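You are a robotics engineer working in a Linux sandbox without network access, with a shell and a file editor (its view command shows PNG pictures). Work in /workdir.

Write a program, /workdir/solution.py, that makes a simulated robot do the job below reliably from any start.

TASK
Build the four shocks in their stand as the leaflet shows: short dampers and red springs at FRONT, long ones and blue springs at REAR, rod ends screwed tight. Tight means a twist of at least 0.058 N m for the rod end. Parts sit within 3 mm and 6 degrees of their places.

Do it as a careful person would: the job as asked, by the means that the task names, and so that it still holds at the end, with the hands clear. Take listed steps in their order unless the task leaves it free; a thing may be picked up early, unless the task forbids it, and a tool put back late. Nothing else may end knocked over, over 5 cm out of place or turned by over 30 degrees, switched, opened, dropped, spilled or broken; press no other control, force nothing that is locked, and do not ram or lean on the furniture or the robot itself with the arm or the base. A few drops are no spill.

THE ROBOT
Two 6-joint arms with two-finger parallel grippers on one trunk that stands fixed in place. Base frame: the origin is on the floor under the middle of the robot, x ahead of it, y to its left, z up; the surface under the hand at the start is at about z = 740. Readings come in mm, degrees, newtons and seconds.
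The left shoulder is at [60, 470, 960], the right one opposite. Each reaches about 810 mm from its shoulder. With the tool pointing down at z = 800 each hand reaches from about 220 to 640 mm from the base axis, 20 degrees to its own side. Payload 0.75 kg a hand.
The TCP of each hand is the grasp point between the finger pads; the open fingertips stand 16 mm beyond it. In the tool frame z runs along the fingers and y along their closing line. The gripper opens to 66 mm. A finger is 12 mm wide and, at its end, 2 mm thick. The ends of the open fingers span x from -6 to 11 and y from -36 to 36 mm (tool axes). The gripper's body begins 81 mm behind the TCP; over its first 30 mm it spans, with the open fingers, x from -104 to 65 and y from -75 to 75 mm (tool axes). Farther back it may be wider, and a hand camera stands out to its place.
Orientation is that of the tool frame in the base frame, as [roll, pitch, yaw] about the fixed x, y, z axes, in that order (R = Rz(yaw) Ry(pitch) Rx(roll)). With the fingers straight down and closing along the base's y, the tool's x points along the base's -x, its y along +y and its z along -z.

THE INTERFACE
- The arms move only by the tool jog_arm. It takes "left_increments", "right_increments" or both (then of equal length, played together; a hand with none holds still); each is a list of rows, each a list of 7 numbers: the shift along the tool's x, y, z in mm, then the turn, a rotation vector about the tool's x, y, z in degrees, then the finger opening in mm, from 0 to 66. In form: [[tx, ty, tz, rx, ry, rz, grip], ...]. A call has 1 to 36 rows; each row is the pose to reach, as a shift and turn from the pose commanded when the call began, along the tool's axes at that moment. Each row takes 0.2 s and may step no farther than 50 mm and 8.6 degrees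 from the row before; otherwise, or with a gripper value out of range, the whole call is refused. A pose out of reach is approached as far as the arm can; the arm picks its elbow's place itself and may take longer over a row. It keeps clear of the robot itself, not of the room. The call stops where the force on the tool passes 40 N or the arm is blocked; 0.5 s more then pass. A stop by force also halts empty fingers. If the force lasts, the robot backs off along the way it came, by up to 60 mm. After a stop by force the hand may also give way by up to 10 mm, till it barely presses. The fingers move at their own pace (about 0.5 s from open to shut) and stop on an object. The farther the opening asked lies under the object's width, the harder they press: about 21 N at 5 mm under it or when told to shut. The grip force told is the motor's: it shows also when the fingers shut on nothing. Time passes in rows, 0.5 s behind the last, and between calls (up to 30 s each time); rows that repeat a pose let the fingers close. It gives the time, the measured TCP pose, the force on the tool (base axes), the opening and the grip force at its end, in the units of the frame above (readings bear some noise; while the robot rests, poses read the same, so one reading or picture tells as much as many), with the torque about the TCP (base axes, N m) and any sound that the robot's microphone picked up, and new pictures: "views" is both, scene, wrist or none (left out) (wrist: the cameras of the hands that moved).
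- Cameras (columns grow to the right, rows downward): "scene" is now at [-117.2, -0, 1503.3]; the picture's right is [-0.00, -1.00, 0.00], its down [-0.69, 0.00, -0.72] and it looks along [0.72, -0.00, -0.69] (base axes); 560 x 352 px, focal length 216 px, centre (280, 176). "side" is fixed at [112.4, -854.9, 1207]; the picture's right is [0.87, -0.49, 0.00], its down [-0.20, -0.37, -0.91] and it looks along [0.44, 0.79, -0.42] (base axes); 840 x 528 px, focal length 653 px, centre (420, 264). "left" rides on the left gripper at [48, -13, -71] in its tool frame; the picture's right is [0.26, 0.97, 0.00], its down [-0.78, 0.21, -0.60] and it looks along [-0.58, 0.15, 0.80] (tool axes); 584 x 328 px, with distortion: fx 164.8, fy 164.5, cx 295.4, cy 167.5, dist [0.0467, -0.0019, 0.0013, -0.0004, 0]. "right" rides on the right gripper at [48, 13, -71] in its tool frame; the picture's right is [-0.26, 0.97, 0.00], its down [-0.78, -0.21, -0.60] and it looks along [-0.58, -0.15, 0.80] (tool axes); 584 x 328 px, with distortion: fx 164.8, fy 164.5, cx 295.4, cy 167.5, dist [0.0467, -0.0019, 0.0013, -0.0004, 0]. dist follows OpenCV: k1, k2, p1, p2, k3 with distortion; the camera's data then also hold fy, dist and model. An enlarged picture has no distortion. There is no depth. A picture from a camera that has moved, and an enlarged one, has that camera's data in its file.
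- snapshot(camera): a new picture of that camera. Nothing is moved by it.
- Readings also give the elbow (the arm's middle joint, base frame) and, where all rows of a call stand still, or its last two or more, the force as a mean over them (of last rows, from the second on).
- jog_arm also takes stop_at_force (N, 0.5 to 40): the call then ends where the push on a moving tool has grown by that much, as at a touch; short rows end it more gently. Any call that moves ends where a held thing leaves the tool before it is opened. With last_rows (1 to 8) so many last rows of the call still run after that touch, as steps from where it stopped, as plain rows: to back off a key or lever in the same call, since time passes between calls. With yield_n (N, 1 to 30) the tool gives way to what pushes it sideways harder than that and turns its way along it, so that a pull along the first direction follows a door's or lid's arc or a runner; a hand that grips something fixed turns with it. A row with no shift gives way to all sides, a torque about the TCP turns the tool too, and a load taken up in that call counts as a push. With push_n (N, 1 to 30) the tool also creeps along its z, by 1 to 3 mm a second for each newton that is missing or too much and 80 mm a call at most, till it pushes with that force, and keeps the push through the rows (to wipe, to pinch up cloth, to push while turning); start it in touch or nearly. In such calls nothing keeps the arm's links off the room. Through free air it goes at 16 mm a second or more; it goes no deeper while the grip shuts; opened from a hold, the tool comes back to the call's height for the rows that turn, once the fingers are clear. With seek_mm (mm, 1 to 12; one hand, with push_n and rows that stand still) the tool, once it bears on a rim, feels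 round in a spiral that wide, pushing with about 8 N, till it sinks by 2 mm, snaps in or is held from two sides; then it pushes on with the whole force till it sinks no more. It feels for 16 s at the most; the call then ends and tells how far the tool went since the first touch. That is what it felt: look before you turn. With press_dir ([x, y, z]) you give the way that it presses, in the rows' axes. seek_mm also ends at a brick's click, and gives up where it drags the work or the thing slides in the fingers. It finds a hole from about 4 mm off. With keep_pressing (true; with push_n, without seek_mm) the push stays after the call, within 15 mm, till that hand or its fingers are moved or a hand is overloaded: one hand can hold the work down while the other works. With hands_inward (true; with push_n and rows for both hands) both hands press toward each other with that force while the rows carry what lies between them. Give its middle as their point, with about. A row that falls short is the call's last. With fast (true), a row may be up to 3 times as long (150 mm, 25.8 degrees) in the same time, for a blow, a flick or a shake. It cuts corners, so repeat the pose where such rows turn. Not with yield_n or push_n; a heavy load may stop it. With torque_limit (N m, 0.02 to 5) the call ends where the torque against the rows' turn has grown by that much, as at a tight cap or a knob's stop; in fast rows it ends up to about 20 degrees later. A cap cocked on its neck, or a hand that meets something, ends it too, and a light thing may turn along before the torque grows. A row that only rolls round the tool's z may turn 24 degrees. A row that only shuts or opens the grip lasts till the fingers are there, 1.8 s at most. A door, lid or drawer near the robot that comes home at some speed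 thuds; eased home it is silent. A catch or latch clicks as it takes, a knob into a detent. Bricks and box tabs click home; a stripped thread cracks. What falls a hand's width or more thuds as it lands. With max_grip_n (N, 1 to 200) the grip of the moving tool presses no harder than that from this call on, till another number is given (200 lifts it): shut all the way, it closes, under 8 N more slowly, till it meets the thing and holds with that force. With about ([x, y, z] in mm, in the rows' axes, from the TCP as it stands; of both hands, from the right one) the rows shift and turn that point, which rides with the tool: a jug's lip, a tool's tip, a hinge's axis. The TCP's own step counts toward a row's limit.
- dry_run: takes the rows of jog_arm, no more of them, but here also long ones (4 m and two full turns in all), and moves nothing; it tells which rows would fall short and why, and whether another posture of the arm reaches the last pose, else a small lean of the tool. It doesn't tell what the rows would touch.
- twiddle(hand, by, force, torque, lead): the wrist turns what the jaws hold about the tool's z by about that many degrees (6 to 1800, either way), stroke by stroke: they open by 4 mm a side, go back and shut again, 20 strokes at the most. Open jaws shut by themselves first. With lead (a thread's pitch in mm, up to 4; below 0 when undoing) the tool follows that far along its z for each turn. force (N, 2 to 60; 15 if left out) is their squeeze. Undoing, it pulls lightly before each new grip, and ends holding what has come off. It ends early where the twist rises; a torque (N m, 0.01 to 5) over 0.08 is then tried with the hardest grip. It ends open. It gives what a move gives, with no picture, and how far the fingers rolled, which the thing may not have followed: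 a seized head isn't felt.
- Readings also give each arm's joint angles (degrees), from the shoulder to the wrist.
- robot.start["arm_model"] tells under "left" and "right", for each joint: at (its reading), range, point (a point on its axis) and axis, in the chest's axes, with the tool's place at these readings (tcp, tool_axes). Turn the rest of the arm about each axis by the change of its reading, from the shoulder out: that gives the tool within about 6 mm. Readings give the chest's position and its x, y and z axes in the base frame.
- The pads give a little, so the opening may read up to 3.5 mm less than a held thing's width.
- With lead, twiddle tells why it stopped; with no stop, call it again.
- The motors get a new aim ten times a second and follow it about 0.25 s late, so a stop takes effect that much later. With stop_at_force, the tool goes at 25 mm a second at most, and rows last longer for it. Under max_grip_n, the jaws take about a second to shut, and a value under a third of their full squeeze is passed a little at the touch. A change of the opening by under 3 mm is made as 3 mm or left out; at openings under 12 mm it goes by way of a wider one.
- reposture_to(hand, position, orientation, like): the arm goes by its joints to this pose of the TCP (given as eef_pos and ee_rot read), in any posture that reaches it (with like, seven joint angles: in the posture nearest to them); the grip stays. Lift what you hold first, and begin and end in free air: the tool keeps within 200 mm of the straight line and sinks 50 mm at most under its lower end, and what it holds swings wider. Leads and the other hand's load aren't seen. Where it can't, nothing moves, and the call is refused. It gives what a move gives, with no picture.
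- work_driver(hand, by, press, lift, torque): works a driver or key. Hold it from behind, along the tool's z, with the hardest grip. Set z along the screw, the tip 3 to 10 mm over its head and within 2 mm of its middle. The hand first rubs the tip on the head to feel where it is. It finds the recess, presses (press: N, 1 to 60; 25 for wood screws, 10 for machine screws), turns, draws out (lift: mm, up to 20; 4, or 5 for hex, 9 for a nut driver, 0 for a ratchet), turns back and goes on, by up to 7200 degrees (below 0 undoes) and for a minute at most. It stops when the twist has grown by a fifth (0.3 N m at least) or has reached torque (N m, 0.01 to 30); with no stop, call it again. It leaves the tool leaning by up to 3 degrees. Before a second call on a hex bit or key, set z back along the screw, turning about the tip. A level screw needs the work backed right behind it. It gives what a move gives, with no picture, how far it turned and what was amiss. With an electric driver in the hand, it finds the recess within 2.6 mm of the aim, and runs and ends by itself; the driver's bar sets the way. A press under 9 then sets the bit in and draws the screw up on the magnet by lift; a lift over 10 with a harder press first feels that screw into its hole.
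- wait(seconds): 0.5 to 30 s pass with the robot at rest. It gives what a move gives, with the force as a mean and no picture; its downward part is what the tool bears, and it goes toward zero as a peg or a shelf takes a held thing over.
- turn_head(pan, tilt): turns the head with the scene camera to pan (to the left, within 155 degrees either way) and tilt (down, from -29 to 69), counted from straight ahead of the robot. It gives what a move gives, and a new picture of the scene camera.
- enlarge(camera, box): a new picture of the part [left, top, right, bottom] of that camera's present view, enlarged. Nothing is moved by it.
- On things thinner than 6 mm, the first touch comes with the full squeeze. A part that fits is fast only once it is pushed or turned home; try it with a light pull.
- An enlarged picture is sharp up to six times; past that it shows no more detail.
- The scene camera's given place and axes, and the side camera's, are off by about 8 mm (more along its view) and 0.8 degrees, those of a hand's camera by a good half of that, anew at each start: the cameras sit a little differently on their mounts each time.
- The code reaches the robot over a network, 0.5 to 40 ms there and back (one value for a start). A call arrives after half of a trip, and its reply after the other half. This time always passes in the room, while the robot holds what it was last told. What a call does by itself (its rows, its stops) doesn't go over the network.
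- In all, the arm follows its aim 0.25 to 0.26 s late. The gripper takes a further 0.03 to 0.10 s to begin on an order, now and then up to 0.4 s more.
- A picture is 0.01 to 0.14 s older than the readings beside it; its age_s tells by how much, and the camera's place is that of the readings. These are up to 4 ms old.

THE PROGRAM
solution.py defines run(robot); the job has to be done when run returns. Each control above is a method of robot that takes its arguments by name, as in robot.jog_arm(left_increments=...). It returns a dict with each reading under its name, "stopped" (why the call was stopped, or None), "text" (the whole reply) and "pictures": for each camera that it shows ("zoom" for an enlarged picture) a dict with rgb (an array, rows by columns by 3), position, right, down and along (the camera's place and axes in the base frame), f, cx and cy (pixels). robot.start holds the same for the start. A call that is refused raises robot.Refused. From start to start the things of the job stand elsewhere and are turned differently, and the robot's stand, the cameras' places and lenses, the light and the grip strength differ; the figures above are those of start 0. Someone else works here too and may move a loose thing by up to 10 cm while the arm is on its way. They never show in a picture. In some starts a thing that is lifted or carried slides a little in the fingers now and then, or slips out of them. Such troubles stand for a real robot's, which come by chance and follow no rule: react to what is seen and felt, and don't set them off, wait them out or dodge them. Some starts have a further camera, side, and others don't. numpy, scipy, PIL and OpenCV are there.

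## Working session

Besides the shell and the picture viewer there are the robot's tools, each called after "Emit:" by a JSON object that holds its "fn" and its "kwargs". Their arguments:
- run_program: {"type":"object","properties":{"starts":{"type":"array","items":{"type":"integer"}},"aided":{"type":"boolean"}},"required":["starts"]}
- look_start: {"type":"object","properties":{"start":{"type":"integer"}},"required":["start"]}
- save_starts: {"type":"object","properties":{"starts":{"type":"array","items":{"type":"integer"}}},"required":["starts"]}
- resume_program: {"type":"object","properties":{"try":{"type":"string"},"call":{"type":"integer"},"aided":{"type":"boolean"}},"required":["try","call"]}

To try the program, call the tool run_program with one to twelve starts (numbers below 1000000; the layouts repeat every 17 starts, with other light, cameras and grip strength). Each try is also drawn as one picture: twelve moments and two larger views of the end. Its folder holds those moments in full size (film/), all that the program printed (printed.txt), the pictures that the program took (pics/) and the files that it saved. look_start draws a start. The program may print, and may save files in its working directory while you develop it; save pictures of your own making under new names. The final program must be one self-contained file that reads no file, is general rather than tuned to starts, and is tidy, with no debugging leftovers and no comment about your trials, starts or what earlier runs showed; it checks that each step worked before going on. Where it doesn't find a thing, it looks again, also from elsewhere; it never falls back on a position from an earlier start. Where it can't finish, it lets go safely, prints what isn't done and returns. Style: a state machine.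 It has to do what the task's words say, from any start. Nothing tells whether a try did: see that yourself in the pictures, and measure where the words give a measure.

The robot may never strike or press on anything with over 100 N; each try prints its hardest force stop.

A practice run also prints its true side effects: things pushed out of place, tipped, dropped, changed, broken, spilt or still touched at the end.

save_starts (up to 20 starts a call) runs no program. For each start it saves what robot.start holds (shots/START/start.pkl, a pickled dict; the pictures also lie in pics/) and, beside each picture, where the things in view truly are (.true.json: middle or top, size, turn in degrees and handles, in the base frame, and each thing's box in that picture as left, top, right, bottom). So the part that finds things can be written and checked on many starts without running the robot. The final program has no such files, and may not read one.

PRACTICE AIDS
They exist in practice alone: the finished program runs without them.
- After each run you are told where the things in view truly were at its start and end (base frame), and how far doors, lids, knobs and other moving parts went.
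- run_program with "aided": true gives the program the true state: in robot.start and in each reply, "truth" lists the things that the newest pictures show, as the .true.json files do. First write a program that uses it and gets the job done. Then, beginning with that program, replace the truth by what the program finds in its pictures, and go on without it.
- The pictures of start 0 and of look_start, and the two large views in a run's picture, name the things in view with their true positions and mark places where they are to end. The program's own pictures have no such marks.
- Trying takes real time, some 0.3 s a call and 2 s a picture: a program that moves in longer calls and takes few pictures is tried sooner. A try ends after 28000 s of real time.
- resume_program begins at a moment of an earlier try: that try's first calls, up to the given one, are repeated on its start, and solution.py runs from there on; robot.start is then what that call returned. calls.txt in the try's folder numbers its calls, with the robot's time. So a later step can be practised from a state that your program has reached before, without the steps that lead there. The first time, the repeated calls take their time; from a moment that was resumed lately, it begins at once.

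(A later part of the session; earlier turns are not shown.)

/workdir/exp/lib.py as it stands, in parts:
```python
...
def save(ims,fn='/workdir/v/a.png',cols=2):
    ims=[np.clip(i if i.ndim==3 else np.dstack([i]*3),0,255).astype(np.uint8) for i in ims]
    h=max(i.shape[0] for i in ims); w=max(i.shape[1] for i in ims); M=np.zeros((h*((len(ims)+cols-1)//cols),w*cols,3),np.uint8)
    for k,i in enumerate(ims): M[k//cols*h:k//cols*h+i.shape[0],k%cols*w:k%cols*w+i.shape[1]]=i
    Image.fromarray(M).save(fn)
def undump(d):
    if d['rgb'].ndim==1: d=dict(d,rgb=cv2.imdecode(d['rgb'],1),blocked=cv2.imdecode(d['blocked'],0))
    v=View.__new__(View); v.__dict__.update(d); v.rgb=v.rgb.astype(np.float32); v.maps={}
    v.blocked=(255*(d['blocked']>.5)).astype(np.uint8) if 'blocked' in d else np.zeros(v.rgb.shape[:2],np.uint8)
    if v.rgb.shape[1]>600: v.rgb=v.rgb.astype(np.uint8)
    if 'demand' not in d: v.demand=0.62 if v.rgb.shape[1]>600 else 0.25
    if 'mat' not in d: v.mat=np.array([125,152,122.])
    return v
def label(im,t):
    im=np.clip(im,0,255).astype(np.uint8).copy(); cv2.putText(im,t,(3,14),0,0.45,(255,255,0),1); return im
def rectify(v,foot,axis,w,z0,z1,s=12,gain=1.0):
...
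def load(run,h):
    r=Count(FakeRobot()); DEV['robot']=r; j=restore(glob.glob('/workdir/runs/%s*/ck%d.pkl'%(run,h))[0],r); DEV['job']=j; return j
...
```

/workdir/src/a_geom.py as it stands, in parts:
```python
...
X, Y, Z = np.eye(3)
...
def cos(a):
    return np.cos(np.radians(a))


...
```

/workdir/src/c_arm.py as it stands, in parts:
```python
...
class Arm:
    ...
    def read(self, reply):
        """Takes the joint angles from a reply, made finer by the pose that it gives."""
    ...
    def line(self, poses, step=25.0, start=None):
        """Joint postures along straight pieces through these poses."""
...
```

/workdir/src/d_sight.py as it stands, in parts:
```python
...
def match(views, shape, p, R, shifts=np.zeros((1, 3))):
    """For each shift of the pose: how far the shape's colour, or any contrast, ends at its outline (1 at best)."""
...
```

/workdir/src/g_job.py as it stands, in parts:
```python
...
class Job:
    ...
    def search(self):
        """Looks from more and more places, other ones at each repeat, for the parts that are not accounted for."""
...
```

```bash
cd /workdir; cat exp/tm.py; cat tq.sh; grep -A1 '^screwed' runs/060_start68/notes.txt | cut -c1-2500 | head -8
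```

```text
import re,sys
run,n=sys.argv[1],int(sys.argv[2]); last=int(sys.argv[3]) if len(sys.argv)>3 else 9
L=open('/workdir/runs/%s/notes.txt'%run).read().split('\n'); idx=[i for i,l in enumerate(L) if l.startswith('screwed')]; i=idx[n]
print([l for l in L[:i] if l.startswith('HOP')][-1],L[i],[l for l in L[i:i+8] if l.startswith('seated')])
l=re.sub(r'\[([^\]]*)\]',lambda m:'%d*'%round(sum(map(int,m.group(1).split('/')))/len(m.group(1).split('/'))),L[i+1].strip())
for s in l.split(' | ')[-last:]:
    w=s.split(); print('%8s %5s %-10s'%tuple(w[:3]),''.join('%3s'%x.replace('*','') for x in w[3][1:].split(',')),*w[4:])
#!/bin/bash
for r in "$@"; do echo "== $r"; grep -A1 "^screwed" $r/notes.txt | grep "|" | python3 -c "
import sys,re
for l in sys.stdin:
    l=re.sub(r'\[([^\]]*)\]',lambda m:'%d*'%round(sum(map(int,m.group(1).split('/')))/len(m.group(1).split('/'))),l.strip()); S=l.split(' | '); o=[]
    for s in S:
        if 'MET' in s:
            w=s.split(); o.append('%s %s %s/%s'%(w[0],'F' if float(w[2][1:].split('/')[0])<10.5 else 'R',','.join(w[3][1:].replace('*','').split(',')[-3:]),w[4][3:]))
    print(len(S),' | '.join(o))"; done
screwed 24 2 
   85>-7 e0.7 g7.6/7.6 t0 | 85>-7 e0.8 g12.7/12.7 t-1 | 85>-7 e0.1 g7.1/6.9 t-2 | 85>-7 e1.6 g12.4/12.4 t3 | 85>-7 e0.6 g6.9/6.9 t[7/0/5/2] | 85>-7 e0.7 g12.4/12.4 t0 | 85>-7 e0.5 g7.4/7.1 t-4 | 85>-7 e1.6 g12.7/12.7 t1 | 85>-7 e0.9 g7.4/7.4 t3 | 85>-7 e0.5 g12.4/12.4 t4 | 85>-7 e0.5 g7.1/6.9 t0 | 85>-7 e1.0 g12.7/12.7 t-1 | 85>-7 e0.5 g7.1/7.1 t2 | 85>-7 e0.5 g12.7/12.7 t-1 | 85>-7 e1.1 g7.1/7.1 t1 | 85>-7 e1.0 g12.7/12.4 t0 | 85>-7 e0.9 g7.4/7.4 t-1,-4,-3,-3,-6,-1,-6,-1,-1,0,-1,-6,-3,-1 | 85>-7 e0.7 g12.7/12.4 t-3,-5,-2,-2,-4,1,-1,-2,-1,-1,1,0,-3,2 | 85>-7 e0.6 g7.1/7.1 t-1,0,2,-1,-2,0,-2,2,4,1,0,1,-2,-3 | 85>-7 e0.7 g12.7/12.4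 t-3,-4,0,-6,-4,-1,-2,0,-3,-5,2,3,0,0 | 85>-7 e1.4 g6.9/6.9 t-3,-3,-4,-8,-4,-1,-1,-4,-1,-1,-3,0,0,-2 | 85>-7 e1.1 g12.7/12.4 t-4,-7,-1,-3,-4,-6,-2,-5,-6,0,-4,2,1,-1 | 85>-7 e1.5 g7.4/7.4 t-2,0,2,-1,-3,-1,-2,-2,-1,-2,1,1,3,[5/2/5/3] | 85>39 e1.1 g12.7/12.4 t0,[2/0/-4/-1],1,[3/1/-3/-2],[6/7/5/4],[9/7/5/3],[12/7/6/6] MET6 | 48>37 e1.1 g12.7/12.4 t[3/-3/2/-4],1,[9/5/9/6] MET7
--
screwed 24 2 
   85>-7 e1.7 g6.9/6.9 t0 | 85>-7 e1.0 g12.7/12.4 t0 | 85>-7 e1.0 g7.8/7.8 t-2 | 85>-7 e1.0 g12.7/12.7 t[9/2/5/4] | 85>-7 e0.7 g7.4/7.1 t-1 | 85>-7 e0.8 g12.7/12.7 t3 | 85>-7 e0.1 g6.9/6.9 t2 | 85>-7 e0.8 g12.7/12.7 t-1 | 85>-7 e1.1 g6.9/6.9 t0 | 85>-7 e1.4 g12.7/12.4 t-1 | 85>-7 e0.6 g7.4/7.4 t1 | 85>-7 e1.5 g12.7/12.7 t4 | 85>-7 e1.1 g7.4/7.1 t2 | 85>-7 e1.8 g12.7/12.7 t2 | 85>-7 e1.0 g7.6/7.6 t3 | 85>-7 e0.8 g12.7/12.7 t3 | 85>-7 e0.9 g7.8/7.6 t-3,-1,-3,1,-5,-3,1,1,-3,-2,1,-1,2,4 | 85>-7 e0.7 g12.7/12.7 t-6,-2,-1,-5,-2,0,-3,2,-1,0,2,-4,-1,1 | 85>-7 e0.6 g7.4/7.1 t-1,-3,-3,-2,-1,-5,-7,-5,-3,0,4,3,2,-1 | 85>-7 e0.6 g12.7/12.4 t0,-2,-5,[5/5/0/5],-3,-2,-1,-3,-4,4,1,-2,-1,-2 | 85>-8 e0.9 g7.6/7.6 t-2,-4,-1,-7,-2,0,-1,-3,-3,1,0,3,4,0 | 84>-7 e1.2 g12.7/12.7 t-5,-10,-6,-4,-7,0,-5,-2,-4,1,-2,-1,3,2 | 85>-7 e0.5 g7.1/7.1 t-3,-3,-4,-4,1,-3,1,-3,0,0,[6/6/1/3],2,2,2 | 85>46 e0.6 g12.7/12.4 t[2/-2/-1/0],[6/2/1/-1],2,2,[3/0/4/5],[7/7/6/4] MET6 | 55>44 e1.6 g12.7/12.4 t-3,0,[3/16/13/13] MET6
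--
screwed 25 2 
   2>-90 e0.8 g7.1/6.9 t-1 | 2>-90 e1.0 g12.7/12.4 t1 | 2>-90 e1.7 g9.4/9.2 t-1 | 2>-90 e1.5 g12.7/12.7 t-8 | 2>-90 e1.7 g9.2/9.2 t3 | 2>-90 e0.9 g12.4/12.4 t-1 | 2>-90 e0.5 g7.8/7.8 t-4 | 2>-90 e1.2 g12.4/12.4 t[4/3/5/5] | 2>-90 e1.4 g8.1/7.8 t-3 | 2>-90 e1.2 g12.7/12.4 t-4 | 2>-90 e1.2 g9.0/8.3 t-1 | 2>-90 e1.4 g12.7/12.4 t0 | 2>-90 e0.6 g8.3/8.1 t[4/1/4/2] | 2>-90 e1.7 g12.4/12.4 t-1 | 2>-90 e0.7 g7.8/7.6 t[4/2/3/5] | 2>-90 e0.8 g12.7/12.4 t[6/9/9/8] MET6 | -81>-103 e1.0 g12.4/12.4 t-2,-1,-4,-5,1,-1 | -11>-90 e1.5 g7.4/7.1 t-7,-10,1,-3,1,-3,-1,-2,-2,-1,1,-1 | 2>-90 e1.0 g12.7/12.4 t-6,-9,-7,-9,-7,-5,0,-2,-5,-3,-5,-5,-1,-4 | 2>-90 e1.2 g8.3/7.8 t0,-4,-7,-7,-5,-4,-3,-7,-2,-3,-3,-3,0,[4/6/7/6] | 2>-90 e1.3 g12.4/12.4 t-2,-6,-5,-6,-5,-7,-2,2,-4,-1,1,-2,2,1 | 2>-83 e1.3 g8.7/7.8 t-4,[1/-2/-3/-3],[-1/-3/-4/-3],[-1/-1/-9/-4],[0/-4/-1/-5],-2,-3,-2,-7,-4,-1,-2,[6/11/7/9] MET6 | -74>-97 e1.5 g6.9/6.9 t-1,0,-1,-1,-6,-7 | -5>-90 e1.0 g12.4/12.4 t-7,-4,-6,-5,-9,-4,-3,1,-2,-5,-2,0,-3 | 2>-70 e1.5 g8.3/7.8 t-3,-2,-6,-3,-5,-4,-7,0,0,-6,[3/13/10/9] MET5 | -61>-90 e1.2 g6.9/6.9 t-2,[4/1/0/1],-1,[4/3/1/3],[3/0/3/2],-1,0,[7/8/8/5] MET6
```

```bash
cd /workdir; cat > exp/c3.py <<'E'
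import re,sys,glob,numpy as np,cv2
rows=[]
for path in sorted(sum((glob.glob('/workdir/runs/%s_start*/notes.txt'%r) for r in sys.argv[1:]),[])):
    run=path.split('/')[3]; L=open(path).read().split('\n')
    for i,l in enumerate(L):
        if not l.startswith('screwed'): continue
        k=max(j for j in range(i) if L[j].startswith('HOP')); hop=L[k]
        if 'turn' in hop or any(x.startswith('screwed') for x in L[k:i]): continue
        first,lean=map(int,re.search(r'>(-?\d+)/(\d+)#',hop).groups()); total=90; prev=first-90; S=[]
        t=re.sub(r'\[([^\]]*)\]',lambda m:'%.1f'%np.mean(list(map(int,m.group(1).split('/')))),L[i+1].strip())
        for s in t.split(' | '):
            w=s.split(); a,b=map(int,w[0].split('>')); t0=total+90*round((a-prev)/90)+prev-a; total=t0+a-b; prev=b
            r=np.array(list(map(float,w[3][1:].split(',')))); az=np.linspace(a,b,len(r)+1)[1:]
            S.append((t0+a-az,az,r,float(w[2][1:].split('/')[0])<10.5))
        rows.append((total,'%s#%s %d %d'%(run[-2:],hop.split('#')[1][0],lean,total),S,lean))
rows.sort(key=lambda r:r[0]); C=4; W,H=400,110
im=np.full((H*-(-len(rows)//C),W*C,3),255,np.uint8)
for n,(total,name,S,lean) in enumerate(rows):
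    x0,y0=n%C*W,n//C*H; X=lambda t:int(x0+W-10-(max(total,2260 if total>2100 else total)-t)*1.0); Y=lambda r:int(y0+75-r*4)
    cv2.rectangle(im,(x0,y0),(x0+W,y0+H),(0,0,0)); cv2.putText(im,name,(x0+3,y0+14),0,.5,(0,0,0))
    for v in (0,5.8,9): cv2.line(im,(x0,Y(v)),(x0+W,Y(v)),(200,200,200))
    for t in (2100,2150,2200,2250):
        if total>2100: cv2.line(im,(X(t),y0),(X(t),y0+H),(220,220,220))
    A=np.concatenate([s[1] for s in S[:-3] if len(s[2])>5] or [[0]]); R=np.concatenate([s[2] for s in S[:-3] if len(s[2])>5] or [[0]])
    for t,az,r,face in S:
        w=np.exp(-((az[:,None]-A)/12)**2); r=(r-w@R/(w.sum(1)+1))/np.cos(np.radians(lean))
        P=np.array([(X(a),Y(b)) for a,b in zip(t,r) if X(a)>x0],np.int32)
        if len(P): cv2.polylines(im,[P],False,(0,0,255) if face else (255,0,0)); [cv2.circle(im,tuple(map(int,p)),1,(0,0,0)) for p in P]
cv2.imwrite('v/a.png',im)
E
python3 exp/c3.py 060
```

```text
(no output)
```

View /workdir/v/a.png

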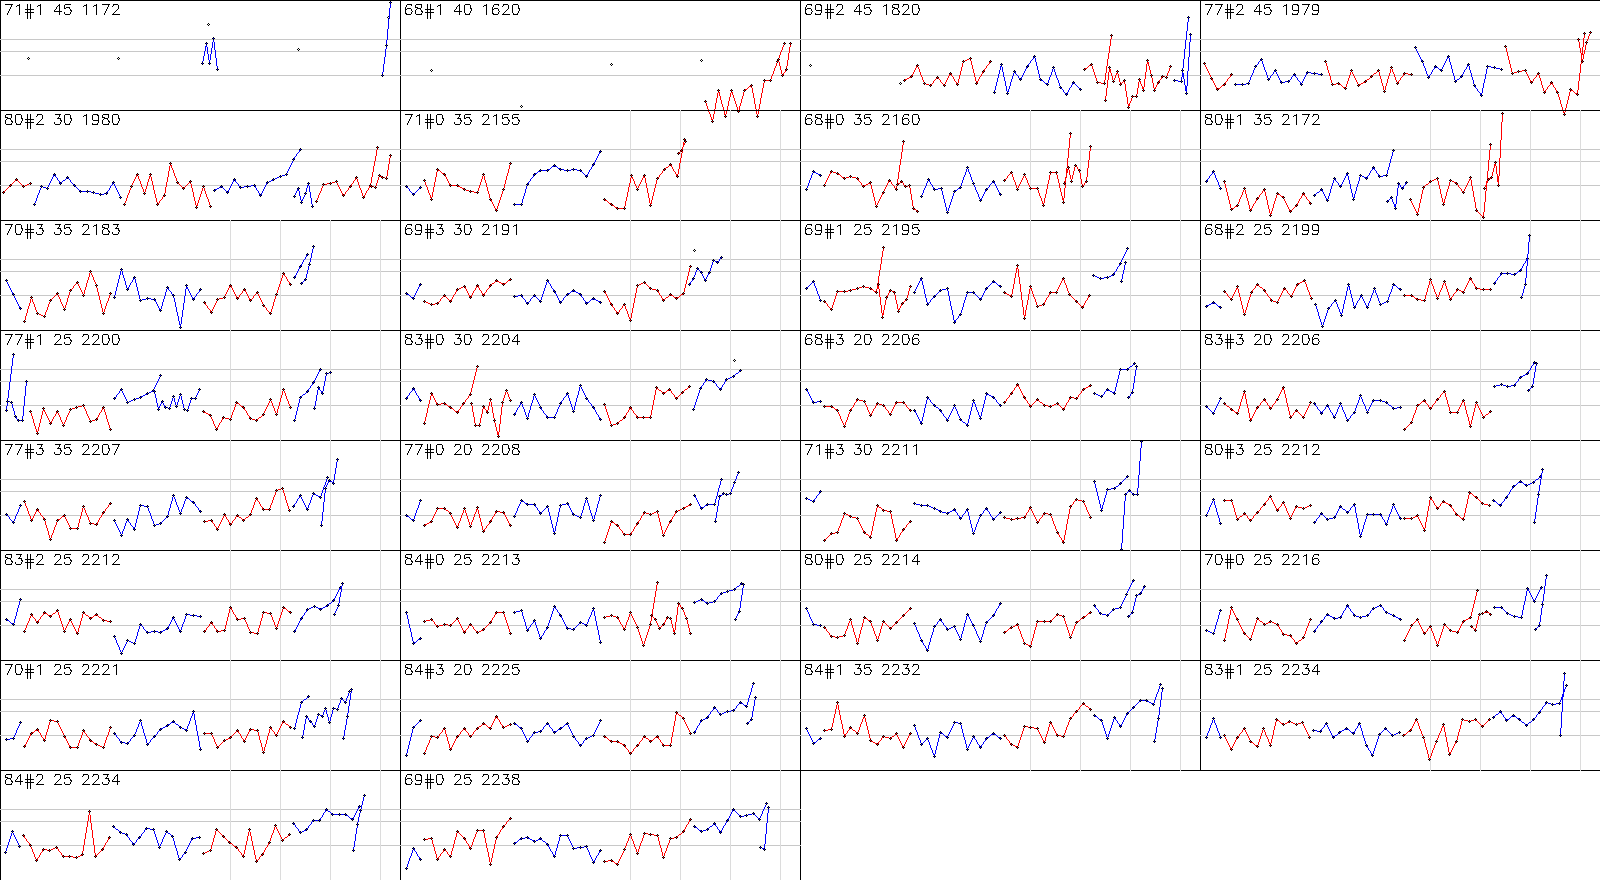

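```bash
cd /workdir; cat > exp/g1.py <<'E'
import re,glob,collections
rows=[]
for path in sorted(glob.glob('/workdir/runs/0[3-6]*_start*/notes.txt')):
    run=path.split('/')[3]; L=open(path).read().split('\n'); idx=[i for i,l in enumerate(L) if l.startswith('HOP')]+[len(L)]
    for a,b in zip(idx,idx[1:]):
        w=L[a].split()
        if len(w)<4 or w[1] in('turn','away'): continue
        g=[l for l in L[a:b] if l.startswith('grip ')]; c=[l for l in L[a:b] if l.startswith('carried')]
        lost=[l for l in L[a:b] if 'left the' in l]
        if lost: print('LOST',run,L[a],g,c,lost[0][:90])
        if w[2][0]=='e' and g: rows.append((float(g[0].split()[1]),float(c[0].split()[1]) if c else -1,w[2][1]=='_','P' in w[3],run[1:3]+run[-2:]))
for ly in (0,1):
    print('lying' if ly else 'upright',sorted(collections.Counter((r[0],r[1]) for r in rows if r[2]==ly and not r[3]).items()))
print('pinch',[r[:2] for r in rows if r[3]])
E
python3 exp/g1.py; grep -h '^first' runs/060_*/notes.txt | awk '{printf "%s ",$2}'
```

```text
LOST 037_start3 HOP 36 e_(354,279) L -25/-40>-30/55(290,-140) c29 @2830 ['grip 0.88 13.7'] [] STOPPED 2839 stopped in row 8 (left hand): the held thing left the tool; the commanded pos
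LOST 055_start53 HOP 8 s(384,177) L 0/25>-15/25#1 c2 @531 ['grip 24.1'] ['carried 24.1'] STOPPED 615 stopped in row 1 (left hand): the held thing left the tool; the commanded pose
LOST 060_start71 HOP 18 e_(355,-211) R 55/-40>-60/55(355,-140) c16 @1241 ['grip 13.4'] [] STOPPED 1250 stopped in row 24 (right hand): the held thing left the tool; the commanded p
upright [((0.21, 12.5), 1), ((0.26, 12.5), 1), ((0.4, 12.5), 1), ((0.4, 12.6), 1), ((0.43, 12.5), 1), ((0.46, 12.5), 1), ((0.46, 12.6), 1), ((0.47, 12.6), 1), ((0.48, 12.7), 1), ((0.52, 12.5), 1), ((0.53, 12.5), 1), ((0.55, 12.7), 1), ((0.56, 12.5), 1), ((0.57, 12.5), 1), ((0.58, 12.5), 2), ((0.6, 12.6), 1), ((0.62, 12.7), 1), ((0.64, 12.5), 1), ((0.65, 12.5), 1), ((0.67, 12.5), 1), ((0.68, 12.5), 1), ((0.69, 12.5), 1), ((0.72, 12.6), 1), ((0.75, 12.5), 1), ((0.77, 12.5), 1), ((0.78, 12.5), 1), ((0.81, 12.7), 1), ((0.82, 12.6), 1), ((0.83, 12.4), 1), ((0.86, 12.5), 1), ((0.87, 7.5), 1), ((0.87, 12.5), 1), ((0.98, 12.5), 1), ((1.0, 12.4), 1), ((1.0, 12.5), 1), ((1.4, 12.7), 1), ((1.5, 12.5), 1), ((1.5, 12.7), 1), ((1.9, 12.5), 1), ((2.0, 12.7), 1), ((2.5, -1), 1), ((2.6, 12.5), 1), ((2.9, 12.6), 1), ((3.1, 12.5), 1), ((3.3, 12.5), 2), ((7.0, 7.0), 1), ((7.4, 7.4), 1), ((7.6, 7.6), 1), ((12.4, 12.4), 20), ((12.4, 12.7), 2), ((12.5, 12.3), 1), ((12.5, 12.5), 27), ((12.6, 12.6), 23), ((12.7, 12.7), 21), ((12.8, 12.8), 3), ((12.9, 12.9), 1)]
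lying [((0.12, 12.3), 1), ((0.22, 12.3), 1), ((0.25, 12.4), 1), ((0.26, -1), 1), ((0.29, 12.7), 1), ((0.34, 12.7), 1), ((0.38, 12.3), 1), ((0.39, 12.6), 1), ((0.42, 12.5), 1), ((0.44, 12.5), 1), ((0.44, 13.5), 1), ((0.45, 12.5), 1), ((0.47, 12.4), 1), ((0.5, 13.9), 1), ((0.51, 12.7), 1), ((0.52, 12.4), 1), ((0.52, 12.5), 1), ((0.54, 12.3), 1), ((0.55, 12.3), 1), ((0.56, 12.3), 1), ((0.56, 12.4), 1), ((0.57, 12.5), 1), ((0.58, 12.2), 1), ((0.58, 12.3), 1), ((0.58, 13.5), 1), ((0.6, 13.8), 1), ((0.61, 12.5), 1), ((0.61, 12.7), 1), ((0.61, 12.9), 1), ((0.62, 12.4), 1), ((0.64, 12.5), 2), ((0.65, 12.3), 1), ((0.66, 12.4), 1), ((0.67, 12.5), 1), ((0.68, 12.7), 1), ((0.68, 13.1), 1), ((0.69, 6.9), 1), ((0.69, 12.5), 1), ((0.71, 12.3), 1), ((0.75, 13.8), 1), ((0.76, 12.6), 1), ((0.79, 12.2), 1), ((0.79, 12.5), 1), ((0.8, 12.5), 1), ((0.81, 12.3), 1), ((0.81, 12.7), 1), ((0.81, 13.8), 1), ((0.83, 12.5), 1), ((0.84, 12.6), 1), ((0.86, 12.3), 2), ((0.88, -1), 1), ((0.88, 13.9), 1), ((0.89, 6.9), 1), ((0.92, 13.5), 1), ((1.0, 12.5), 1), ((1.2, 12.2), 1), ((1.3, 7.1), 1), ((1.3, 12.2), 1), ((1.3, 12.3), 1), ((1.6, 12.3), 1), ((1.6, 12.5), 1), ((1.8, 12.7), 1), ((2.0, 13.5), 1), ((2.1, 12.3), 1), ((2.7, 12.6), 1), ((6.9, 6.9), 1), ((7.0, 7.0), 1), ((12.1, 12.4), 1), ((12.2, 12.2), 3), ((12.4, 12.4), 7), ((12.4, 12.7), 2), ((12.5, 12.5), 10), ((12.5, 12.8), 1), ((12.6, 12.6), 9), ((12.7, 12.5), 1), ((12.7, 12.7), 10), ((12.8, 12.5), 1), ((12.8, 12.8), 3), ((12.9, 12.9), 2), ((13.3, 12.7), 1), ((13.4, -1), 1), ((13.4, 13.4), 2), ((13.5, 13.7), 1), ((13.6, 13.4), 1), ((13.8, 13.8), 2), ((13.9, 12.7), 1), ((13.9, 13.9), 2)]
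pinch [(0.84, 12.6), (3.1, 12.5), (1.8, 10.1), (2.2, 24.1), (0.73, 13.8), (2.3, 24.1), (1.3, 24.1), (0.47, 24.2), (0.72, 13.1), (2.9, 24.1), (0.86, 13.5), (0.51, 9.9), (0.76, 24.1), (2.3, 12.5), (2.3, 15.8), (1.2, 15.6), (1.8, 12.5), (0.73, 12.5), (0.72, 24.0), (2.3, 24.3), (0.26, 24.1), (0.59, 12.5), (1.5, 24.3), (0.86, 24.3), (9.9, 9.9), (24.4, 24.4), (9.9, 9.9), (24.8, 24.8), (9.9, 9.9), (24.5, 24.5), (24.4, 24.4), (24.2, 24.2), (24.2, 24.2), (9.9, 9.9), (24.8, 24.8), (24.4, 24.4), (24.4, 24.4), (9.9, 9.9), (24.4, 24.4), (24.4, 24.4), (12.6, 12.6), (24.6, 24.4)]
(1.1,-1.3,-0.1) (0.9,-0.8,-0.3) (-0.7,-2.5,-0.4) (-0.8,-1.8,-0.3) (2.3,0.4,-0.2) (0.8,1.5,-0.3) (-0.4,-1.2,-1.1) (1.2,-1.8,-1.0) (1.6,-0.0,-0.4) (-0.6,-1.6,-0.6) (-0.4,-2.3,-0.6) (0.3,-0.1,0.8) (-0.4,-1.1,-0.2) (0.9,-0.9,0.3) (1.1,-0.6,0.6) (0.9,-0.2,-0.7) (-0.4,-0.7,-0.8) (-0.5,-3.0,-0.5) (1.0,-0.6,-0.3) (-0.2,-2.2,-0.3) (-1.2,-1.0,0.9) (1.0,-0.8,1.3) (1.2,-1.1,-0.1) (-0.1,-1.1,-0.4) (0.5,1.3,4.3) (0.0,-0.1,-0.8) (1.0,0.0,-0.9) (1.0,-0.5,-1.1) (-0.7,-0.8,-1.2) (1.1,0.9,-0.1) 
```

```bash
cd /workdir; cat src/d_parts.py
```

```text
# ---------------------------------------------------------------- the parts and the gripper

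def ring(radius, z, count=32):
    a = np.arange(count) * 360.0 / count
    return stack(radius * cos(a), radius * sin(a), z)


def lathe(*profile):
    """Corner points of a convex turned piece with these (radius, height) steps."""
    return np.concatenate([ring(radius, z) for radius, z in profile])


def eye(z, *profile):
    """A turned piece on edge at that height, with its bore along x."""
    return lathe(*profile)[:, ::-1] + z * Z


def patch(half_x, half_y, y):
    return np.array([[sx * half_x, y + sy * half_y, 0.0] for sx in (-1, 1) for sy in (-1, 1)])


def block(xs, ys, zs, step):
    """Points over the surface of a box."""
    axes = [np.linspace(low, high, int((high - low) / step) + 2) for low, high in (xs, ys, zs)]
    points = np.stack(np.meshgrid(*axes), -1).reshape(-1, 3)
    return points[((points == points.min(0)) | (points == points.max(0))).any(1)]


PAD = np.array([2.7, 0.0, 11.0])    # middle of the fingertips' pads in the tool frame
FINGER = np.array([[-68, -30, 26, 5, 31], [-40, -27, 26, 4, 29], [-20, -18, 18, 3, 19],
                   [0, -9, 12, 1, 9], [16, -2, 8, 0, 2]], float)    # z, x from, x to, y from, y to
HAND = [((-40, 30), (-76, 76), (-108, -68)), ((-45, 28), (-32, 32), (-240, -108)),
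        ((-117, -55), (-28, 28), (-152, -92)), ((36, 62), (-24, 24), (-90, -71))]
HAND_POINTS = np.concatenate([block(*box, step=24) for box in HAND])


def finger_points(gap, zs=(16, 12, 7, 1, -6, -14, -22, -31, -40, -54, -68)):
    x0, x1, y0, y1 = (np.interp(zs, FINGER[:, 0], column) for column in FINGER.T[1:])
    finger = np.concatenate([stack(x, y + gap / 2, zs) for x in (x0, (x0 + x1) / 2, x1) for y in (y0, y1)])
    return finger, finger * [1, -1, 1]


def gripper_points(gap):
    return np.concatenate([*finger_points(gap), HAND_POINTS])


def beyond(*excess):
    """Signed distance from a box, given how far a point lies outside it along each axis."""
    excess = stack(*excess)
    return norm(np.maximum(excess, 0)) + np.minimum(excess.max(-1), 0)


def gripper_distance(points, gap):
    """How far these points, given in the tool's frame, are from the hand."""
    x, y, z = points[..., 0], np.abs(points[..., 1]), points[..., 2]
    x0, x1, y0, y1 = (np.interp(z, FINGER[:, 0], column) for column in FINGER.T[1:])
    boxes = [((x0, x1), (y0 + gap / 2, y1 + gap / 2), FINGER[[0, -1], 0])] + HAND
    return np.min([beyond(*(np.maximum(low - v, v - high) for v, (low, high) in zip((x, y, z), box))) for box in boxes], 0)


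class Shape:
    """Convex pieces of one colour (None: known by edges alone), and covers that may hide some of their outline.

    On a creased shape the pieces are listed from the top down, and each also shows against those behind it.
    """

    def __init__(self, colour, pieces, covers=(), solid=True, creased=False):
        self.colour, self.pieces, self.covers = colour, list(pieces), list(covers)
        self.solid, self.creased, self.roughness = solid, creased, 0.06 if solid else 0.3


def damper_shape(neck, tab=False):
    pieces = [lathe((9.75, 35), (9.75, neck - 8.5), (6.7, neck - 6.2)), lathe((6.7, neck - 6.2), (5.8, neck))]
    if tab:
        pieces.append(np.array([[x * sx, y * sy, z] for x, y, z in ((3.1, 3.4, 0), (3.1, 6, 3.8), (3.1, 6, 14.7))
                                for sx in (-1, 1) for sy in (-1, 1)]))
    return Shape("black", pieces, [lathe((11.5, 14.7), (11.5, 24.5)), lathe((13, 28), (13, 35))])


CUP = Shape("white", [lathe((12.5, 7.9), (7.05, 14)), lathe((12.5, 3.8), (12.5, 7.9))], creased=True)
CUP_EDGES = Shape(None, [ring(2.3, 14), ring(7.05, 14), *CUP.pieces, lathe((8.75, -0.1), (10, 3.8)), ring(8.75, -0.1)], creased=True)
STAND_TOP, RACK_TOP, BOARD_TOP = 25.5, 22.0, 13.8
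SLOT_PLACES = 56.0 * np.array([1.5, 0.5, -0.5, -1.5])    # along the stand, from FRONT to REAR
STAND = [Shape("red", [patch(19, 12, 56)]), Shape("blue", [patch(19, 12, -56)]),
         Shape("black", [patch(3.9, 6.4, y) for y in SLOT_PLACES])]
ROD_END = Shape("black", [lathe((5.1, 0), (5.5, 0.4), (5.5, 9.7), (3.7, 13)),
                          eye(18, (6.1, -3.7), (7, -2.9), (7, 2.9), (6.1, 3.7))])


KINDS = ["damper", "spring", "cup", "rod end"]    # in the leaflet's order
TAB = 14.7


class Part:
    """A part with its foot at p and its axis along R's z; an eye's bore runs along R's x."""

    def __init__(self, kind, long=False, p=np.zeros(3), R=np.eye(3)):
        self.kind, self.p, self.R = kind, np.array(p, float), R
        self.round = kind in ("spring", "cup")
        self.long = long and kind in ("damper", "spring")
        self.extra = extra = 16.0 * self.long
        self.neck = neck = 73.0 + 12 * self.long
        # Outline as (radius, top) steps; height of its coloured middle; height, gap and opening of its grip.
        self.steps, self.middle, self.waist, self.gaps, self.opening = {
            "damper": ([(6.5, TAB), (13, 35), (9.75, neck), (2, 108 + extra)], 14 + neck / 2, neck - 19, (16.5, 20), 30),
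            "spring": ([(12.5, 58 + extra)], 29 + extra / 2, 44 + extra, (21.5, 25.5), 36),
            "cup": ([(12.5, 9), (9.5, 14)], 9, 9.2, (21.5, 25.5), 36),
            "rod end": ([(5.5, 11), (7, 25)], 9, 18.5, (6, 14.2), 26)}[kind]
        self.height, self.radius = self.steps[-1][1], max(self.steps)[0]
        self.shape = {"damper": damper_shape(neck), "cup": CUP, "rod end": ROD_END,
                      "spring": Shape("blue" if long else "red", [lathe((11.9, 0.3), (11.9, 57.7 + extra))], solid=False)}[kind]
        self.seat = None

    def __str__(self):
        return {"damper": ("short ", "long "), "spring": ("red ", "blue ")}.get(self.kind, [""])[self.long] + self.kind

    def detail(self, held=False):
        """The shape by which the part is measured; a standing damper's tab is hidden in its slot."""
        if self.kind == "damper" and (held or not self.upright()):
            return damper_shape(self.neck, tab=True)
        return CUP_EDGES if self.kind == "cup" else self.shape

    def moved(self, p, R):
        part = copy.copy(self)
        part.p, part.R = np.array(p, float), R
        return part

    def hull(self):
        """Sets of points round the part as it stands, one for each step of its outline."""
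        bottoms = [0] + [top for _, top in self.steps]
        return [lathe((radius, bottom), (radius, top)) @ self.R.T + self.p for (radius, top), bottom in zip(self.steps, bottoms)]

    def in_hand(self):
        return np.concatenate(self.moved(*self.seat).hull())

    def at(self, height):
        return self.p + height * self.R[:, 2]

    def ends(self):
        """The ends of the stretch by which the part is recognised."""
        return [self.at(35 * (self.kind == "damper" and self.upright())), self.at(min(self.height, self.neck))]

    def upright(self):
        return self.R[2, 2] > 0.9

    def beads(self):
        """The part as a row of balls: x, y, z and radius."""
        heights = np.linspace(4, self.height - 4, int(self.height / 8) + 1)
        return np.array([[*self.at(h), next(radius for radius, top in self.steps if top >= h)] for h in heights])

    def posts(self):
        """The part as upright posts: rows of x, y, radius and top."""
        if self.upright():
            return [[*self.at(top)[:2], radius, self.at(top)[2]] for radius, top in self.steps]
        return [[x, y, radius, z + radius] for x, y, z, radius in self.beads()]

    def distance(self, other):
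        a, b = self.beads()[:, None], other.beads()
        return (norm(a[..., :3] - b[..., :3]) - a[..., 3] - b[..., 3]).min()

    def rests(self):
        """The ways in which the part may rest, the usual one first: its middle's height over the floor, and attitudes."""
        def turned(tilt, period=360, roll=0):
            return rot_z(np.arange(0, period, 15.0)) @ rot_y(tilt) @ rot_z(roll)

        upright = np.eye(3)[None]
        return {"damper": [(self.middle - TAB, upright), (11.3, turned(95))],
                "spring": [(self.middle, upright), (12.5, turned(90))],
                "cup": [(self.middle, upright), (12.6, turned(45)), (12.5, turned(90)), (8.5, turned(130)), (5.0, rot_y(180)[None])],
                "rod end": [(self.middle, turned(0, 180)), (5.1, turned(95)), (6.2, turned(85, roll=90))]}[self.kind]

    def resting(self, point, R, height=None):
        """The part with that attitude and with its middle, or that height of its axis, at the point."""
        return self.moved(point - (self.middle if height is None else height) * R[:, 2], R)

    def floor(self):
        pieces = [piece @ self.R.T + self.p for piece in ROD_END.pieces] if self.kind == "rod end" else self.hull()
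        return max(np.concatenate(pieces)[:, 2].min(), 0.0)


class Slab:
    """A block on the mat; with a slope it leans back along its own x."""

    def __init__(self, middle, yaw, half, top, slope=0.0):
        self.middle, self.yaw, self.half, self.top, self.slope = middle * [1, 1, 0], yaw, half, top, slope

    def aside(self, points):
        u, v, z = np.moveaxis((points - self.middle) @ rot_z(self.yaw), -1, 0)
        return np.maximum(np.abs(u - self.slope * z) - self.half[0], np.abs(v) - self.half[1])

    def pegs(self):
        along = heading(self.yaw + 90)
        return [self.middle + y * along + (self.top + 6) * Z for y in (-63, -21, 21, 63) if self.top == BOARD_TOP]

    def corners(self):
        return np.concatenate([patch(*self.half, 0) + z * Z for z in (0, self.top)]) @ rot_z(self.yaw).T + self.middle


class Obstacles:
    """Everything on the mat as upright posts, slabs and the tops of pegs; higher is always clearer."""

    ROOM, PEG = 12.0, 2.2
    TILES = stack(np.arange(5.0, 1000, 10)[:, None], np.arange(-795.0, 800, 10), 0)

    def __init__(self, posts, slabs, pegs=()):
        self.posts, self.slabs, self.pegs = np.array(posts, float).reshape(-1, 4), slabs, np.reshape(pegs, (-1, 3))
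        self.tops = np.full(self.TILES.shape[:2], -np.inf)
        self.balls = [np.zeros((0, 4))]
        for x, y, radius, top in self.posts:
            self.balls += [stack(x, y, np.arange(top - radius, max(top - 48, 0), -6.0), radius),
                           np.c_[ring(radius, top, int(radius / 1.5)) + [x, y, 0], np.zeros(int(radius / 1.5))]]
            low, high = (self.tile(np.array([x, y]) + sign * (radius + self.ROOM)) for sign in (-1, 1))
            area = self.tops[low[0]:high[0] + 1, low[1]:high[1] + 1]
            np.maximum(area, top, out=area)
        self.balls = np.concatenate(self.balls)
        for slab in slabs:
            self.tops = np.maximum(self.tops, np.where(slab.aside(self.TILES) < self.ROOM + 7, slab.top, -np.inf))

    def tile(self, xy):
        return np.clip((xy + [0, 800]) // 10, 0, np.array(self.tops.shape) - 1).astype(int)

    def ceiling(self):
        return self.posts[:, 3].max(initial=131.0) + 14

    def clearance(self, points, floor=0.0):
        """The least distance, up to ROOM, from each set of points to an obstacle that rises above the floor."""
        tile = self.tile(points[..., :2])
        close = points[..., 2] < self.tops[tile[..., 0], tile[..., 1]] + self.ROOM
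        near, least = points[close], np.full(close.shape, self.ROOM)
        room = np.full(len(near), self.ROOM)
        for x, y, radius, top in self.posts:
            some = np.flatnonzero((np.abs(near[:, 0] - x) < radius + self.ROOM) & (np.abs(near[:, 1] - y) < radius + self.ROOM))
            room[some] = np.minimum(room[some], beyond(norm(near[some, :2] - [x, y]) - radius, near[some, 2] - top))
        for slab in self.slabs:
            if slab.top > floor + 3:
                room = np.minimum(room, beyond(slab.aside(near), near[:, 2] - slab.top))
        least[close] = room
        return least.min(-1)

    def room(self, p, R, gap, floor=0.0):
        """The clearance of the hand at each pose; thin posts are also checked against its solid shape."""
        balls = self.balls[norm(self.balls[:, :2] - p[:, :2].mean(0)) < 220 + norm(np.ptp(p, axis=0))]
        local = (balls[:, :3] - p[:, None]) @ R
        close = (np.abs(local[..., 1]) < 95) & (np.abs(local[..., 0] + 24) < 115) & (local[..., 2] < 35)
        least = np.full(close.shape, self.ROOM)
        least[close] = gripper_distance(local[close], gap) - np.broadcast_to(balls[:, 3], close.shape)[close]
        return np.minimum(least.min(-1, initial=self.ROOM), self.clearance(gripper_points(gap) @ R.mT + p[:, None], floor))

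    def peg_room(self, p, R, gap):
        """The clearance of the pegs from the fingers and from the space that these sweep as they close."""
        local = (np.r_[self.pegs - 2 * Z, self.pegs - 5 * Z] - p[:, None]) @ R
        local[..., 1] = np.maximum(np.abs(local[..., 1]), gap / 2 + 1)
        return (gripper_distance(local, gap) - self.PEG).min(-1, initial=self.ROOM)
```

```bash
cd /workdir; cat > exp/g2.py <<'E'
import re,glob,collections,numpy as np
rows=[]
for path in sorted(glob.glob('/workdir/runs/0[3-6]*_start*/notes.txt')):
    run=path.split('/')[3]; L=open(path).read().split('\n'); idx=[i for i,l in enumerate(L) if l.startswith('HOP')]+[len(L)]
    for a,b in zip(idx,idx[1:]):
        w=L[a].split()
        if len(w)<5 or w[1] in('turn','away') or w[2][:2]!='e_' or 'P' in w[3]: continue
        g=[l for l in L[a:b] if l.startswith('grip ')]; c=[l for l in L[a:b] if l.startswith('gauge')]
        if not g: continue
        gap=float(g[0].split()[-1]); lean=int(re.match(r'-?\d+/(-?\d+)',w[4]).group(1))
        rows.append((lean,gap,run[1:3]+'_'+run.split('start')[1],w[1],c[0] if c else ''))
d=collections.defaultdict(list)
for r in rows: d[r[0]].append(r[1])
for k in sorted(d): print(k,len(d[k]),sorted(d[k]))
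for r in rows:
    if r[1]>13: print(r)
print()
for r in rows[-25:]:
    if 12<r[1]<13 and r[0]<-25: print(r)
E
python3 exp/g2.py
```

```text
-40 72 [6.9, 9.9, 12.2, 12.3, 12.3, 12.3, 12.3, 12.3, 12.3, 12.3, 12.3, 12.3, 12.3, 12.3, 12.3, 12.3, 12.4, 12.4, 12.4, 12.4, 12.4, 12.4, 12.4, 12.4, 12.4, 12.4, 12.5, 12.5, 12.5, 12.5, 12.5, 12.5, 12.5, 12.5, 12.5, 12.5, 12.5, 12.5, 12.5, 12.5, 12.5, 12.5, 12.6, 12.6, 12.6, 12.6, 12.6, 12.6, 12.6, 12.6, 12.6, 12.7, 12.7, 12.7, 12.7, 12.7, 12.7, 12.7, 12.7, 12.7, 12.7, 12.8, 12.8, 13.1, 13.4, 13.4, 13.4, 13.7, 13.8, 13.8, 13.8, 13.9]
-35 10 [12.1, 12.4, 12.6, 12.6, 12.7, 12.7, 12.7, 12.9, 13.9, 13.9]
-30 2 [12.5, 13.8]
-20 1 [12.3]
-10 2 [12.3, 12.7]
-5 5 [12.5, 12.5, 12.6, 12.7, 13.1]
0 6 [12.4, 12.4, 12.7, 12.8, 13.3, 13.8]
5 11 [6.9, 12.4, 12.5, 12.7, 12.7, 12.9, 13.6, 13.8, 13.8, 13.9, 13.9]
10 3 [12.3, 12.5, 12.5]
15 3 [12.2, 12.5, 12.5]
20 1 [12.5]
25 1 [12.4]
30 3 [12.2, 12.5, 13.5]
35 1 [12.6]
45 2 [6.9, 7.1]
50 4 [12.2, 12.2, 12.5, 12.6]
55 3 [7.0, 12.8, 13.5]
(30, 13.5, '35_4', '2', '')
(-5, 13.1, '36_1', '22', '')
(-30, 13.8, '36_4', '3', '')
(-40, 13.8, '36_4', '25', 'gauge 0.74 0.69 (-0.9,3.4,-0.2) (0.2,-0.7,-4.9)')
(-40, 13.1, '37_12', '43', 'gauge 1.0 1.0 (-1.0,1.6,0.1) (-0.2,-0.8,1.8)')
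(5, 13.9, '37_3', '19', '')
(5, 13.9, '37_3', '26', '')
(-40, 13.7, '37_3', '36', '')
(0, 13.8, '37_6', '20', '')
(-40, 13.8, '37_6', '26', 'gauge 1.0 0.95 (-2.0,-0.6,-0.2) (0.9,1.2,10.9)')
(-40, 13.8, '37_6', '34', 'gauge 1.0 0.99 (-0.7,-3.3,-0.8) (-9.7,-0.7,-0.5)')
(-40, 13.4, '51_37', '21', 'gauge 1.0 1.0 (-1.7,-1.5,-1.1) (0.0,-1.1,1.3)')
(0, 13.3, '51_40', '19', '')
(-35, 13.9, '51_48', '25', 'gauge 1.0 1.0 (-4.0,0.7,-1.2) (-6.4,8.1,-9.4)')
(-35, 13.9, '55_50', '22', 'gauge 0.86 0.94 (1.7,-2.8,-0.2) (-1.6,-0.4,-13.2)')
(-40, 13.9, '55_50', '25', 'gauge 0.94 0.99 (-2.6,1.4,-1.1) (0.4,2.9,1.1)')
(5, 13.6, '55_58', '19', '')
(5, 13.8, '60_69', '17', '')
(55, 13.5, '60_70', '19', 'gauge 0.97 0.98 (0.7,-0.9,-2.6) (0.4,-1.9,-9.8)')
(5, 13.8, '60_71', '17', '')
(-40, 13.4, '60_71', '18', '')
(-40, 13.4, '60_71', '24', 'gauge 0.94 0.97 (0.3,-4.3,-0.5) (-0.5,-1.2,6.6)')

(-40, 12.8, '55_58', '20', 'gauge 0.87 0.99 (0.3,-1.1,-0.4) (-1.4,0.1,1.0)')
(-35, 12.6, '55_59', '24', 'gauge 0.84 0.94 (2.2,-1.2,-1.2) (2.9,-2.3,-5.1)')
(-35, 12.4, '60_68', '21', 'gauge 1.0 1.0 (-0.7,-0.2,-0.1) (-1.7,0.8,-3.0)')
(-40, 12.5, '60_69', '15', 'gauge 0.82 0.97 (1.4,-0.5,-0.1) (0.7,-1.3,-4.8)')
(-40, 12.7, '60_69', '18', 'gauge 0.88 1.0 (1.5,0.6,-0.1) (0.8,-3.7,-2.6)')
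(-40, 12.5, '60_71', '20', 'gauge 0.98 0.95 (-2.6,-3.1,-0.4) (-11.1,6.7,0.2)')
(-40, 12.8, '60_77', '18', 'gauge 0.87 1.0 (4.1,-1.0,-1.3) (0.7,-9.7,2.2)')
(-40, 12.6, '60_77', '21', 'gauge 0.93 1.0 (0.5,-0.5,-0.2) (-2.1,-0.7,-3.4)')
(-40, 12.6, '60_80', '16', 'gauge 1.0 0.93 (-2.4,0.4,-0.7) (-2.1,-0.1,4.8)')
(-40, 12.6, '60_80', '18', 'gauge 1.0 1.0 (-0.6,0.4,0.1) (-2.6,-0.5,1.6)')
(-35, 12.6, '60_80', '20', 'gauge 1.0 0.94 (0.2,-0.6,-0.2) (0.0,-1.0,2.3)')
(-40, 12.7, '60_83', '21', 'gauge 0.95 0.99 (-2.3,0.1,0.4) (-0.9,0.7,0.5)')
(-35, 12.9, '60_84', '18', 'gauge 0.84 0.95 (-0.0,-0.2,-0.1) (-0.8,0.2,-3.7)')
(-40, 12.7, '60_84', '21', 'gauge 1.0 1.0 (1.2,0.2,-0.9) (-0.5,-5.5,-1.9)')
```

```bash
cd /workdir; cat sh.py; cat exp/lib.py | head -50
```

```text
import sys
exec(open('/workdir/exp/lib.py').read())
a=sys.argv[1:]; kw=dict(x.split('=') for x in a if '=' in x); a=[x for x in a if '=' not in x]
sel=[]
for x in a[1:]:
    if x[0].isdigit(): r=[int(t) for t in x.split('-')]; sel+=list(range(r[0],r[-1]+1))
    else: sel.append(x)
show(a[0],sel or None,int(kw.get('c',4)),float(kw.get('s',.7)),gain=float(kw.get('g',1)))
import glob,json,sys,pickle,os
import numpy as np
from PIL import Image
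np.set_printoptions(precision=2,suppress=True,linewidth=200)
exec(''.join(open(f).read() for f in sorted(glob.glob('/workdir/src/*.py'))))
exec(open('/workdir/dev/hooks.py').read().replace("open('notes.txt','a').write(NOTES[-1]+'\\n')",'print(NOTES[-1])').replace('precision=1','precision=2'))
def loadpic(f):
    p=json.load(open(f[:-4]+'.json')); p['rgb']=np.array(Image.open(f).convert('RGB')); return p
def save(ims,fn='/workdir/v/a.png',cols=2):
    ims=[np.clip(i if i.ndim==3 else np.dstack([i]*3),0,255).astype(np.uint8) for i in ims]
    h=max(i.shape[0] for i in ims); w=max(i.shape[1] for i in ims); M=np.zeros((h*((len(ims)+cols-1)//cols),w*cols,3),np.uint8)
    for k,i in enumerate(ims): M[k//cols*h:k//cols*h+i.shape[0],k%cols*w:k%cols*w+i.shape[1]]=i
    Image.fromarray(M).save(fn)
def undump(d):
    if d['rgb'].ndim==1: d=dict(d,rgb=cv2.imdecode(d['rgb'],1),blocked=cv2.imdecode(d['blocked'],0))
    v=View.__new__(View); v.__dict__.update(d); v.rgb=v.rgb.astype(np.float32); v.maps={}
    v.blocked=(255*(d['blocked']>.5)).astype(np.uint8) if 'blocked' in d else np.zeros(v.rgb.shape[:2],np.uint8)
    if v.rgb.shape[1]>600: v.rgb=v.rgb.astype(np.uint8)
    if 'demand' not in d: v.demand=0.62 if v.rgb.shape[1]>600 else 0.25
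    if 'mat' not in d: v.mat=np.array([125,152,122.])
    return v
def label(im,t):
    im=np.clip(im,0,255).astype(np.uint8).copy(); cv2.putText(im,t,(3,14),0,0.45,(255,255,0),1); return im
def rectify(v,foot,axis,w,z0,z1,s=12,gain=1.0):
    side=unit(np.cross(foot+axis*(z0+z1)/2-v.p,axis)); us=np.arange(-w,w,1/s); zs=np.arange(z1,z0,-1/s)
    I=np.clip(255*(np.clip(sample(v.rgb,v.project(foot+us[None,:,None]*side+zs[:,None,None]*axis)),0,255)/255)**gain,0,255).astype(np.uint8).copy()
    for z in range(int(z0)+1,int(z1)):
        r=int((z1-z)*s); cv2.line(I,(0,r),(16 if z%5==0 else 7,r),(255,255,0))
        if z%5==0: cv2.putText(I,str(z),(18,r+4),0,.4,(255,255,0)); I[r,45::6]=(255,0,0)
    for u in range(-int(w),int(w)):
        c=int((u+w)*s); cv2.line(I,(c,0),(c,16 if u%5==0 else 7),(255,255,0))
        if u%5==0: I[::6,c]=(255,0,0)
    return I
def topview(v,c,hx,hy,z,s=4,step=10):
    xs=np.arange(c[0]+hx,c[0]-hx,-1/s); ys=np.arange(c[1]+hy,c[1]-hy,-1/s)
    I=np.clip(sample(v.rgb,v.project(stack(xs[:,None],ys[None],z))),0,255).astype(np.uint8).copy()
    for x in range(int(c[0]-hx)//step*step+step,int(c[0]+hx),step): r=int((c[0]+hx-x)*s); I[r,30::5]=(255,255,0); cv2.putText(I,str(x),(0,r+4),0,.35,(255,255,0))
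    for y in range(int(c[1]-hy)//step*step+step,int(c[1]+hy),step): r=int((c[1]+hy-y)*s); I[14::5,r]=(255,255,0); cv2.putText(I,str(y),(r-10,10),0,.3,(255,255,0))
    return I
def overlay(v,shape,p,R,t='',flip=True):
    I=np.clip(v.rgb+v.blocked[...,None]*[0,0,.2],0,255).astype(np.uint8).copy(); pts,n=outline(v,shape,p,R)
    for u in v.project(pts@R.T+p): cv2.circle(I,tuple(np.clip(u*16,-1e6,1e6).astype(int).tolist()),10,(255,0,255),-1,cv2.LINE_AA,4)
    return label(I[::-1,::-1] if flip else I,t)
def show(run,sel=None,cols=4,sc=0.7,fn='/workdir/v/a.png',gain=1.0):
    PICS=pickle.load(open(glob.glob('/workdir/runs/%s*/log.pkl'%run)[0],'rb'))[0]; ims=[]
    for i,(k,(d,pts,*_)) in enumerate(PICS.items()):
        if sel is not None and not any(s==i or isinstance(s,str) and s.replace('_',' ') in k+' ' for s in sel): continue
        v=undump(d); I=np.clip(255*(v.rgb/255)**gain+v.blocked[...,None]*[0,0,.12],0,255).astype(np.uint8).copy()
        if pts is not None:
            for u in v.project(pts): cv2.circle(I,tuple(np.clip(u*16,-1e6,1e6).astype(int).tolist()),12,(255,0,255),-1,cv2.LINE_AA,4)
```

```bash
cd /workdir; cat > exp/g3.py <<'E'
exec(open('/workdir/exp/lib.py').read())
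ims=[]
for run,h in (('060_start71',24),('055_start50',25),('051_start48',25),('060_start80',18),('060_start84',21),('060_start77',21)):
    P=pickle.load(open('/workdir/runs/%s/log.pkl'%run,'rb'))[0]
    for k,(d,pts,(p,R)) in [x for x in P.items() if 'h%d held'%h in x[0]][:2]:
        v=undump(d); ims.append(label(rectify(v,p,R[:,2],14,-2,32,9,.7),run[1:3]+run[-2:]))
save(ims,cols=6)
E
python3 exp/g3.py
```

```text
(no output)
```

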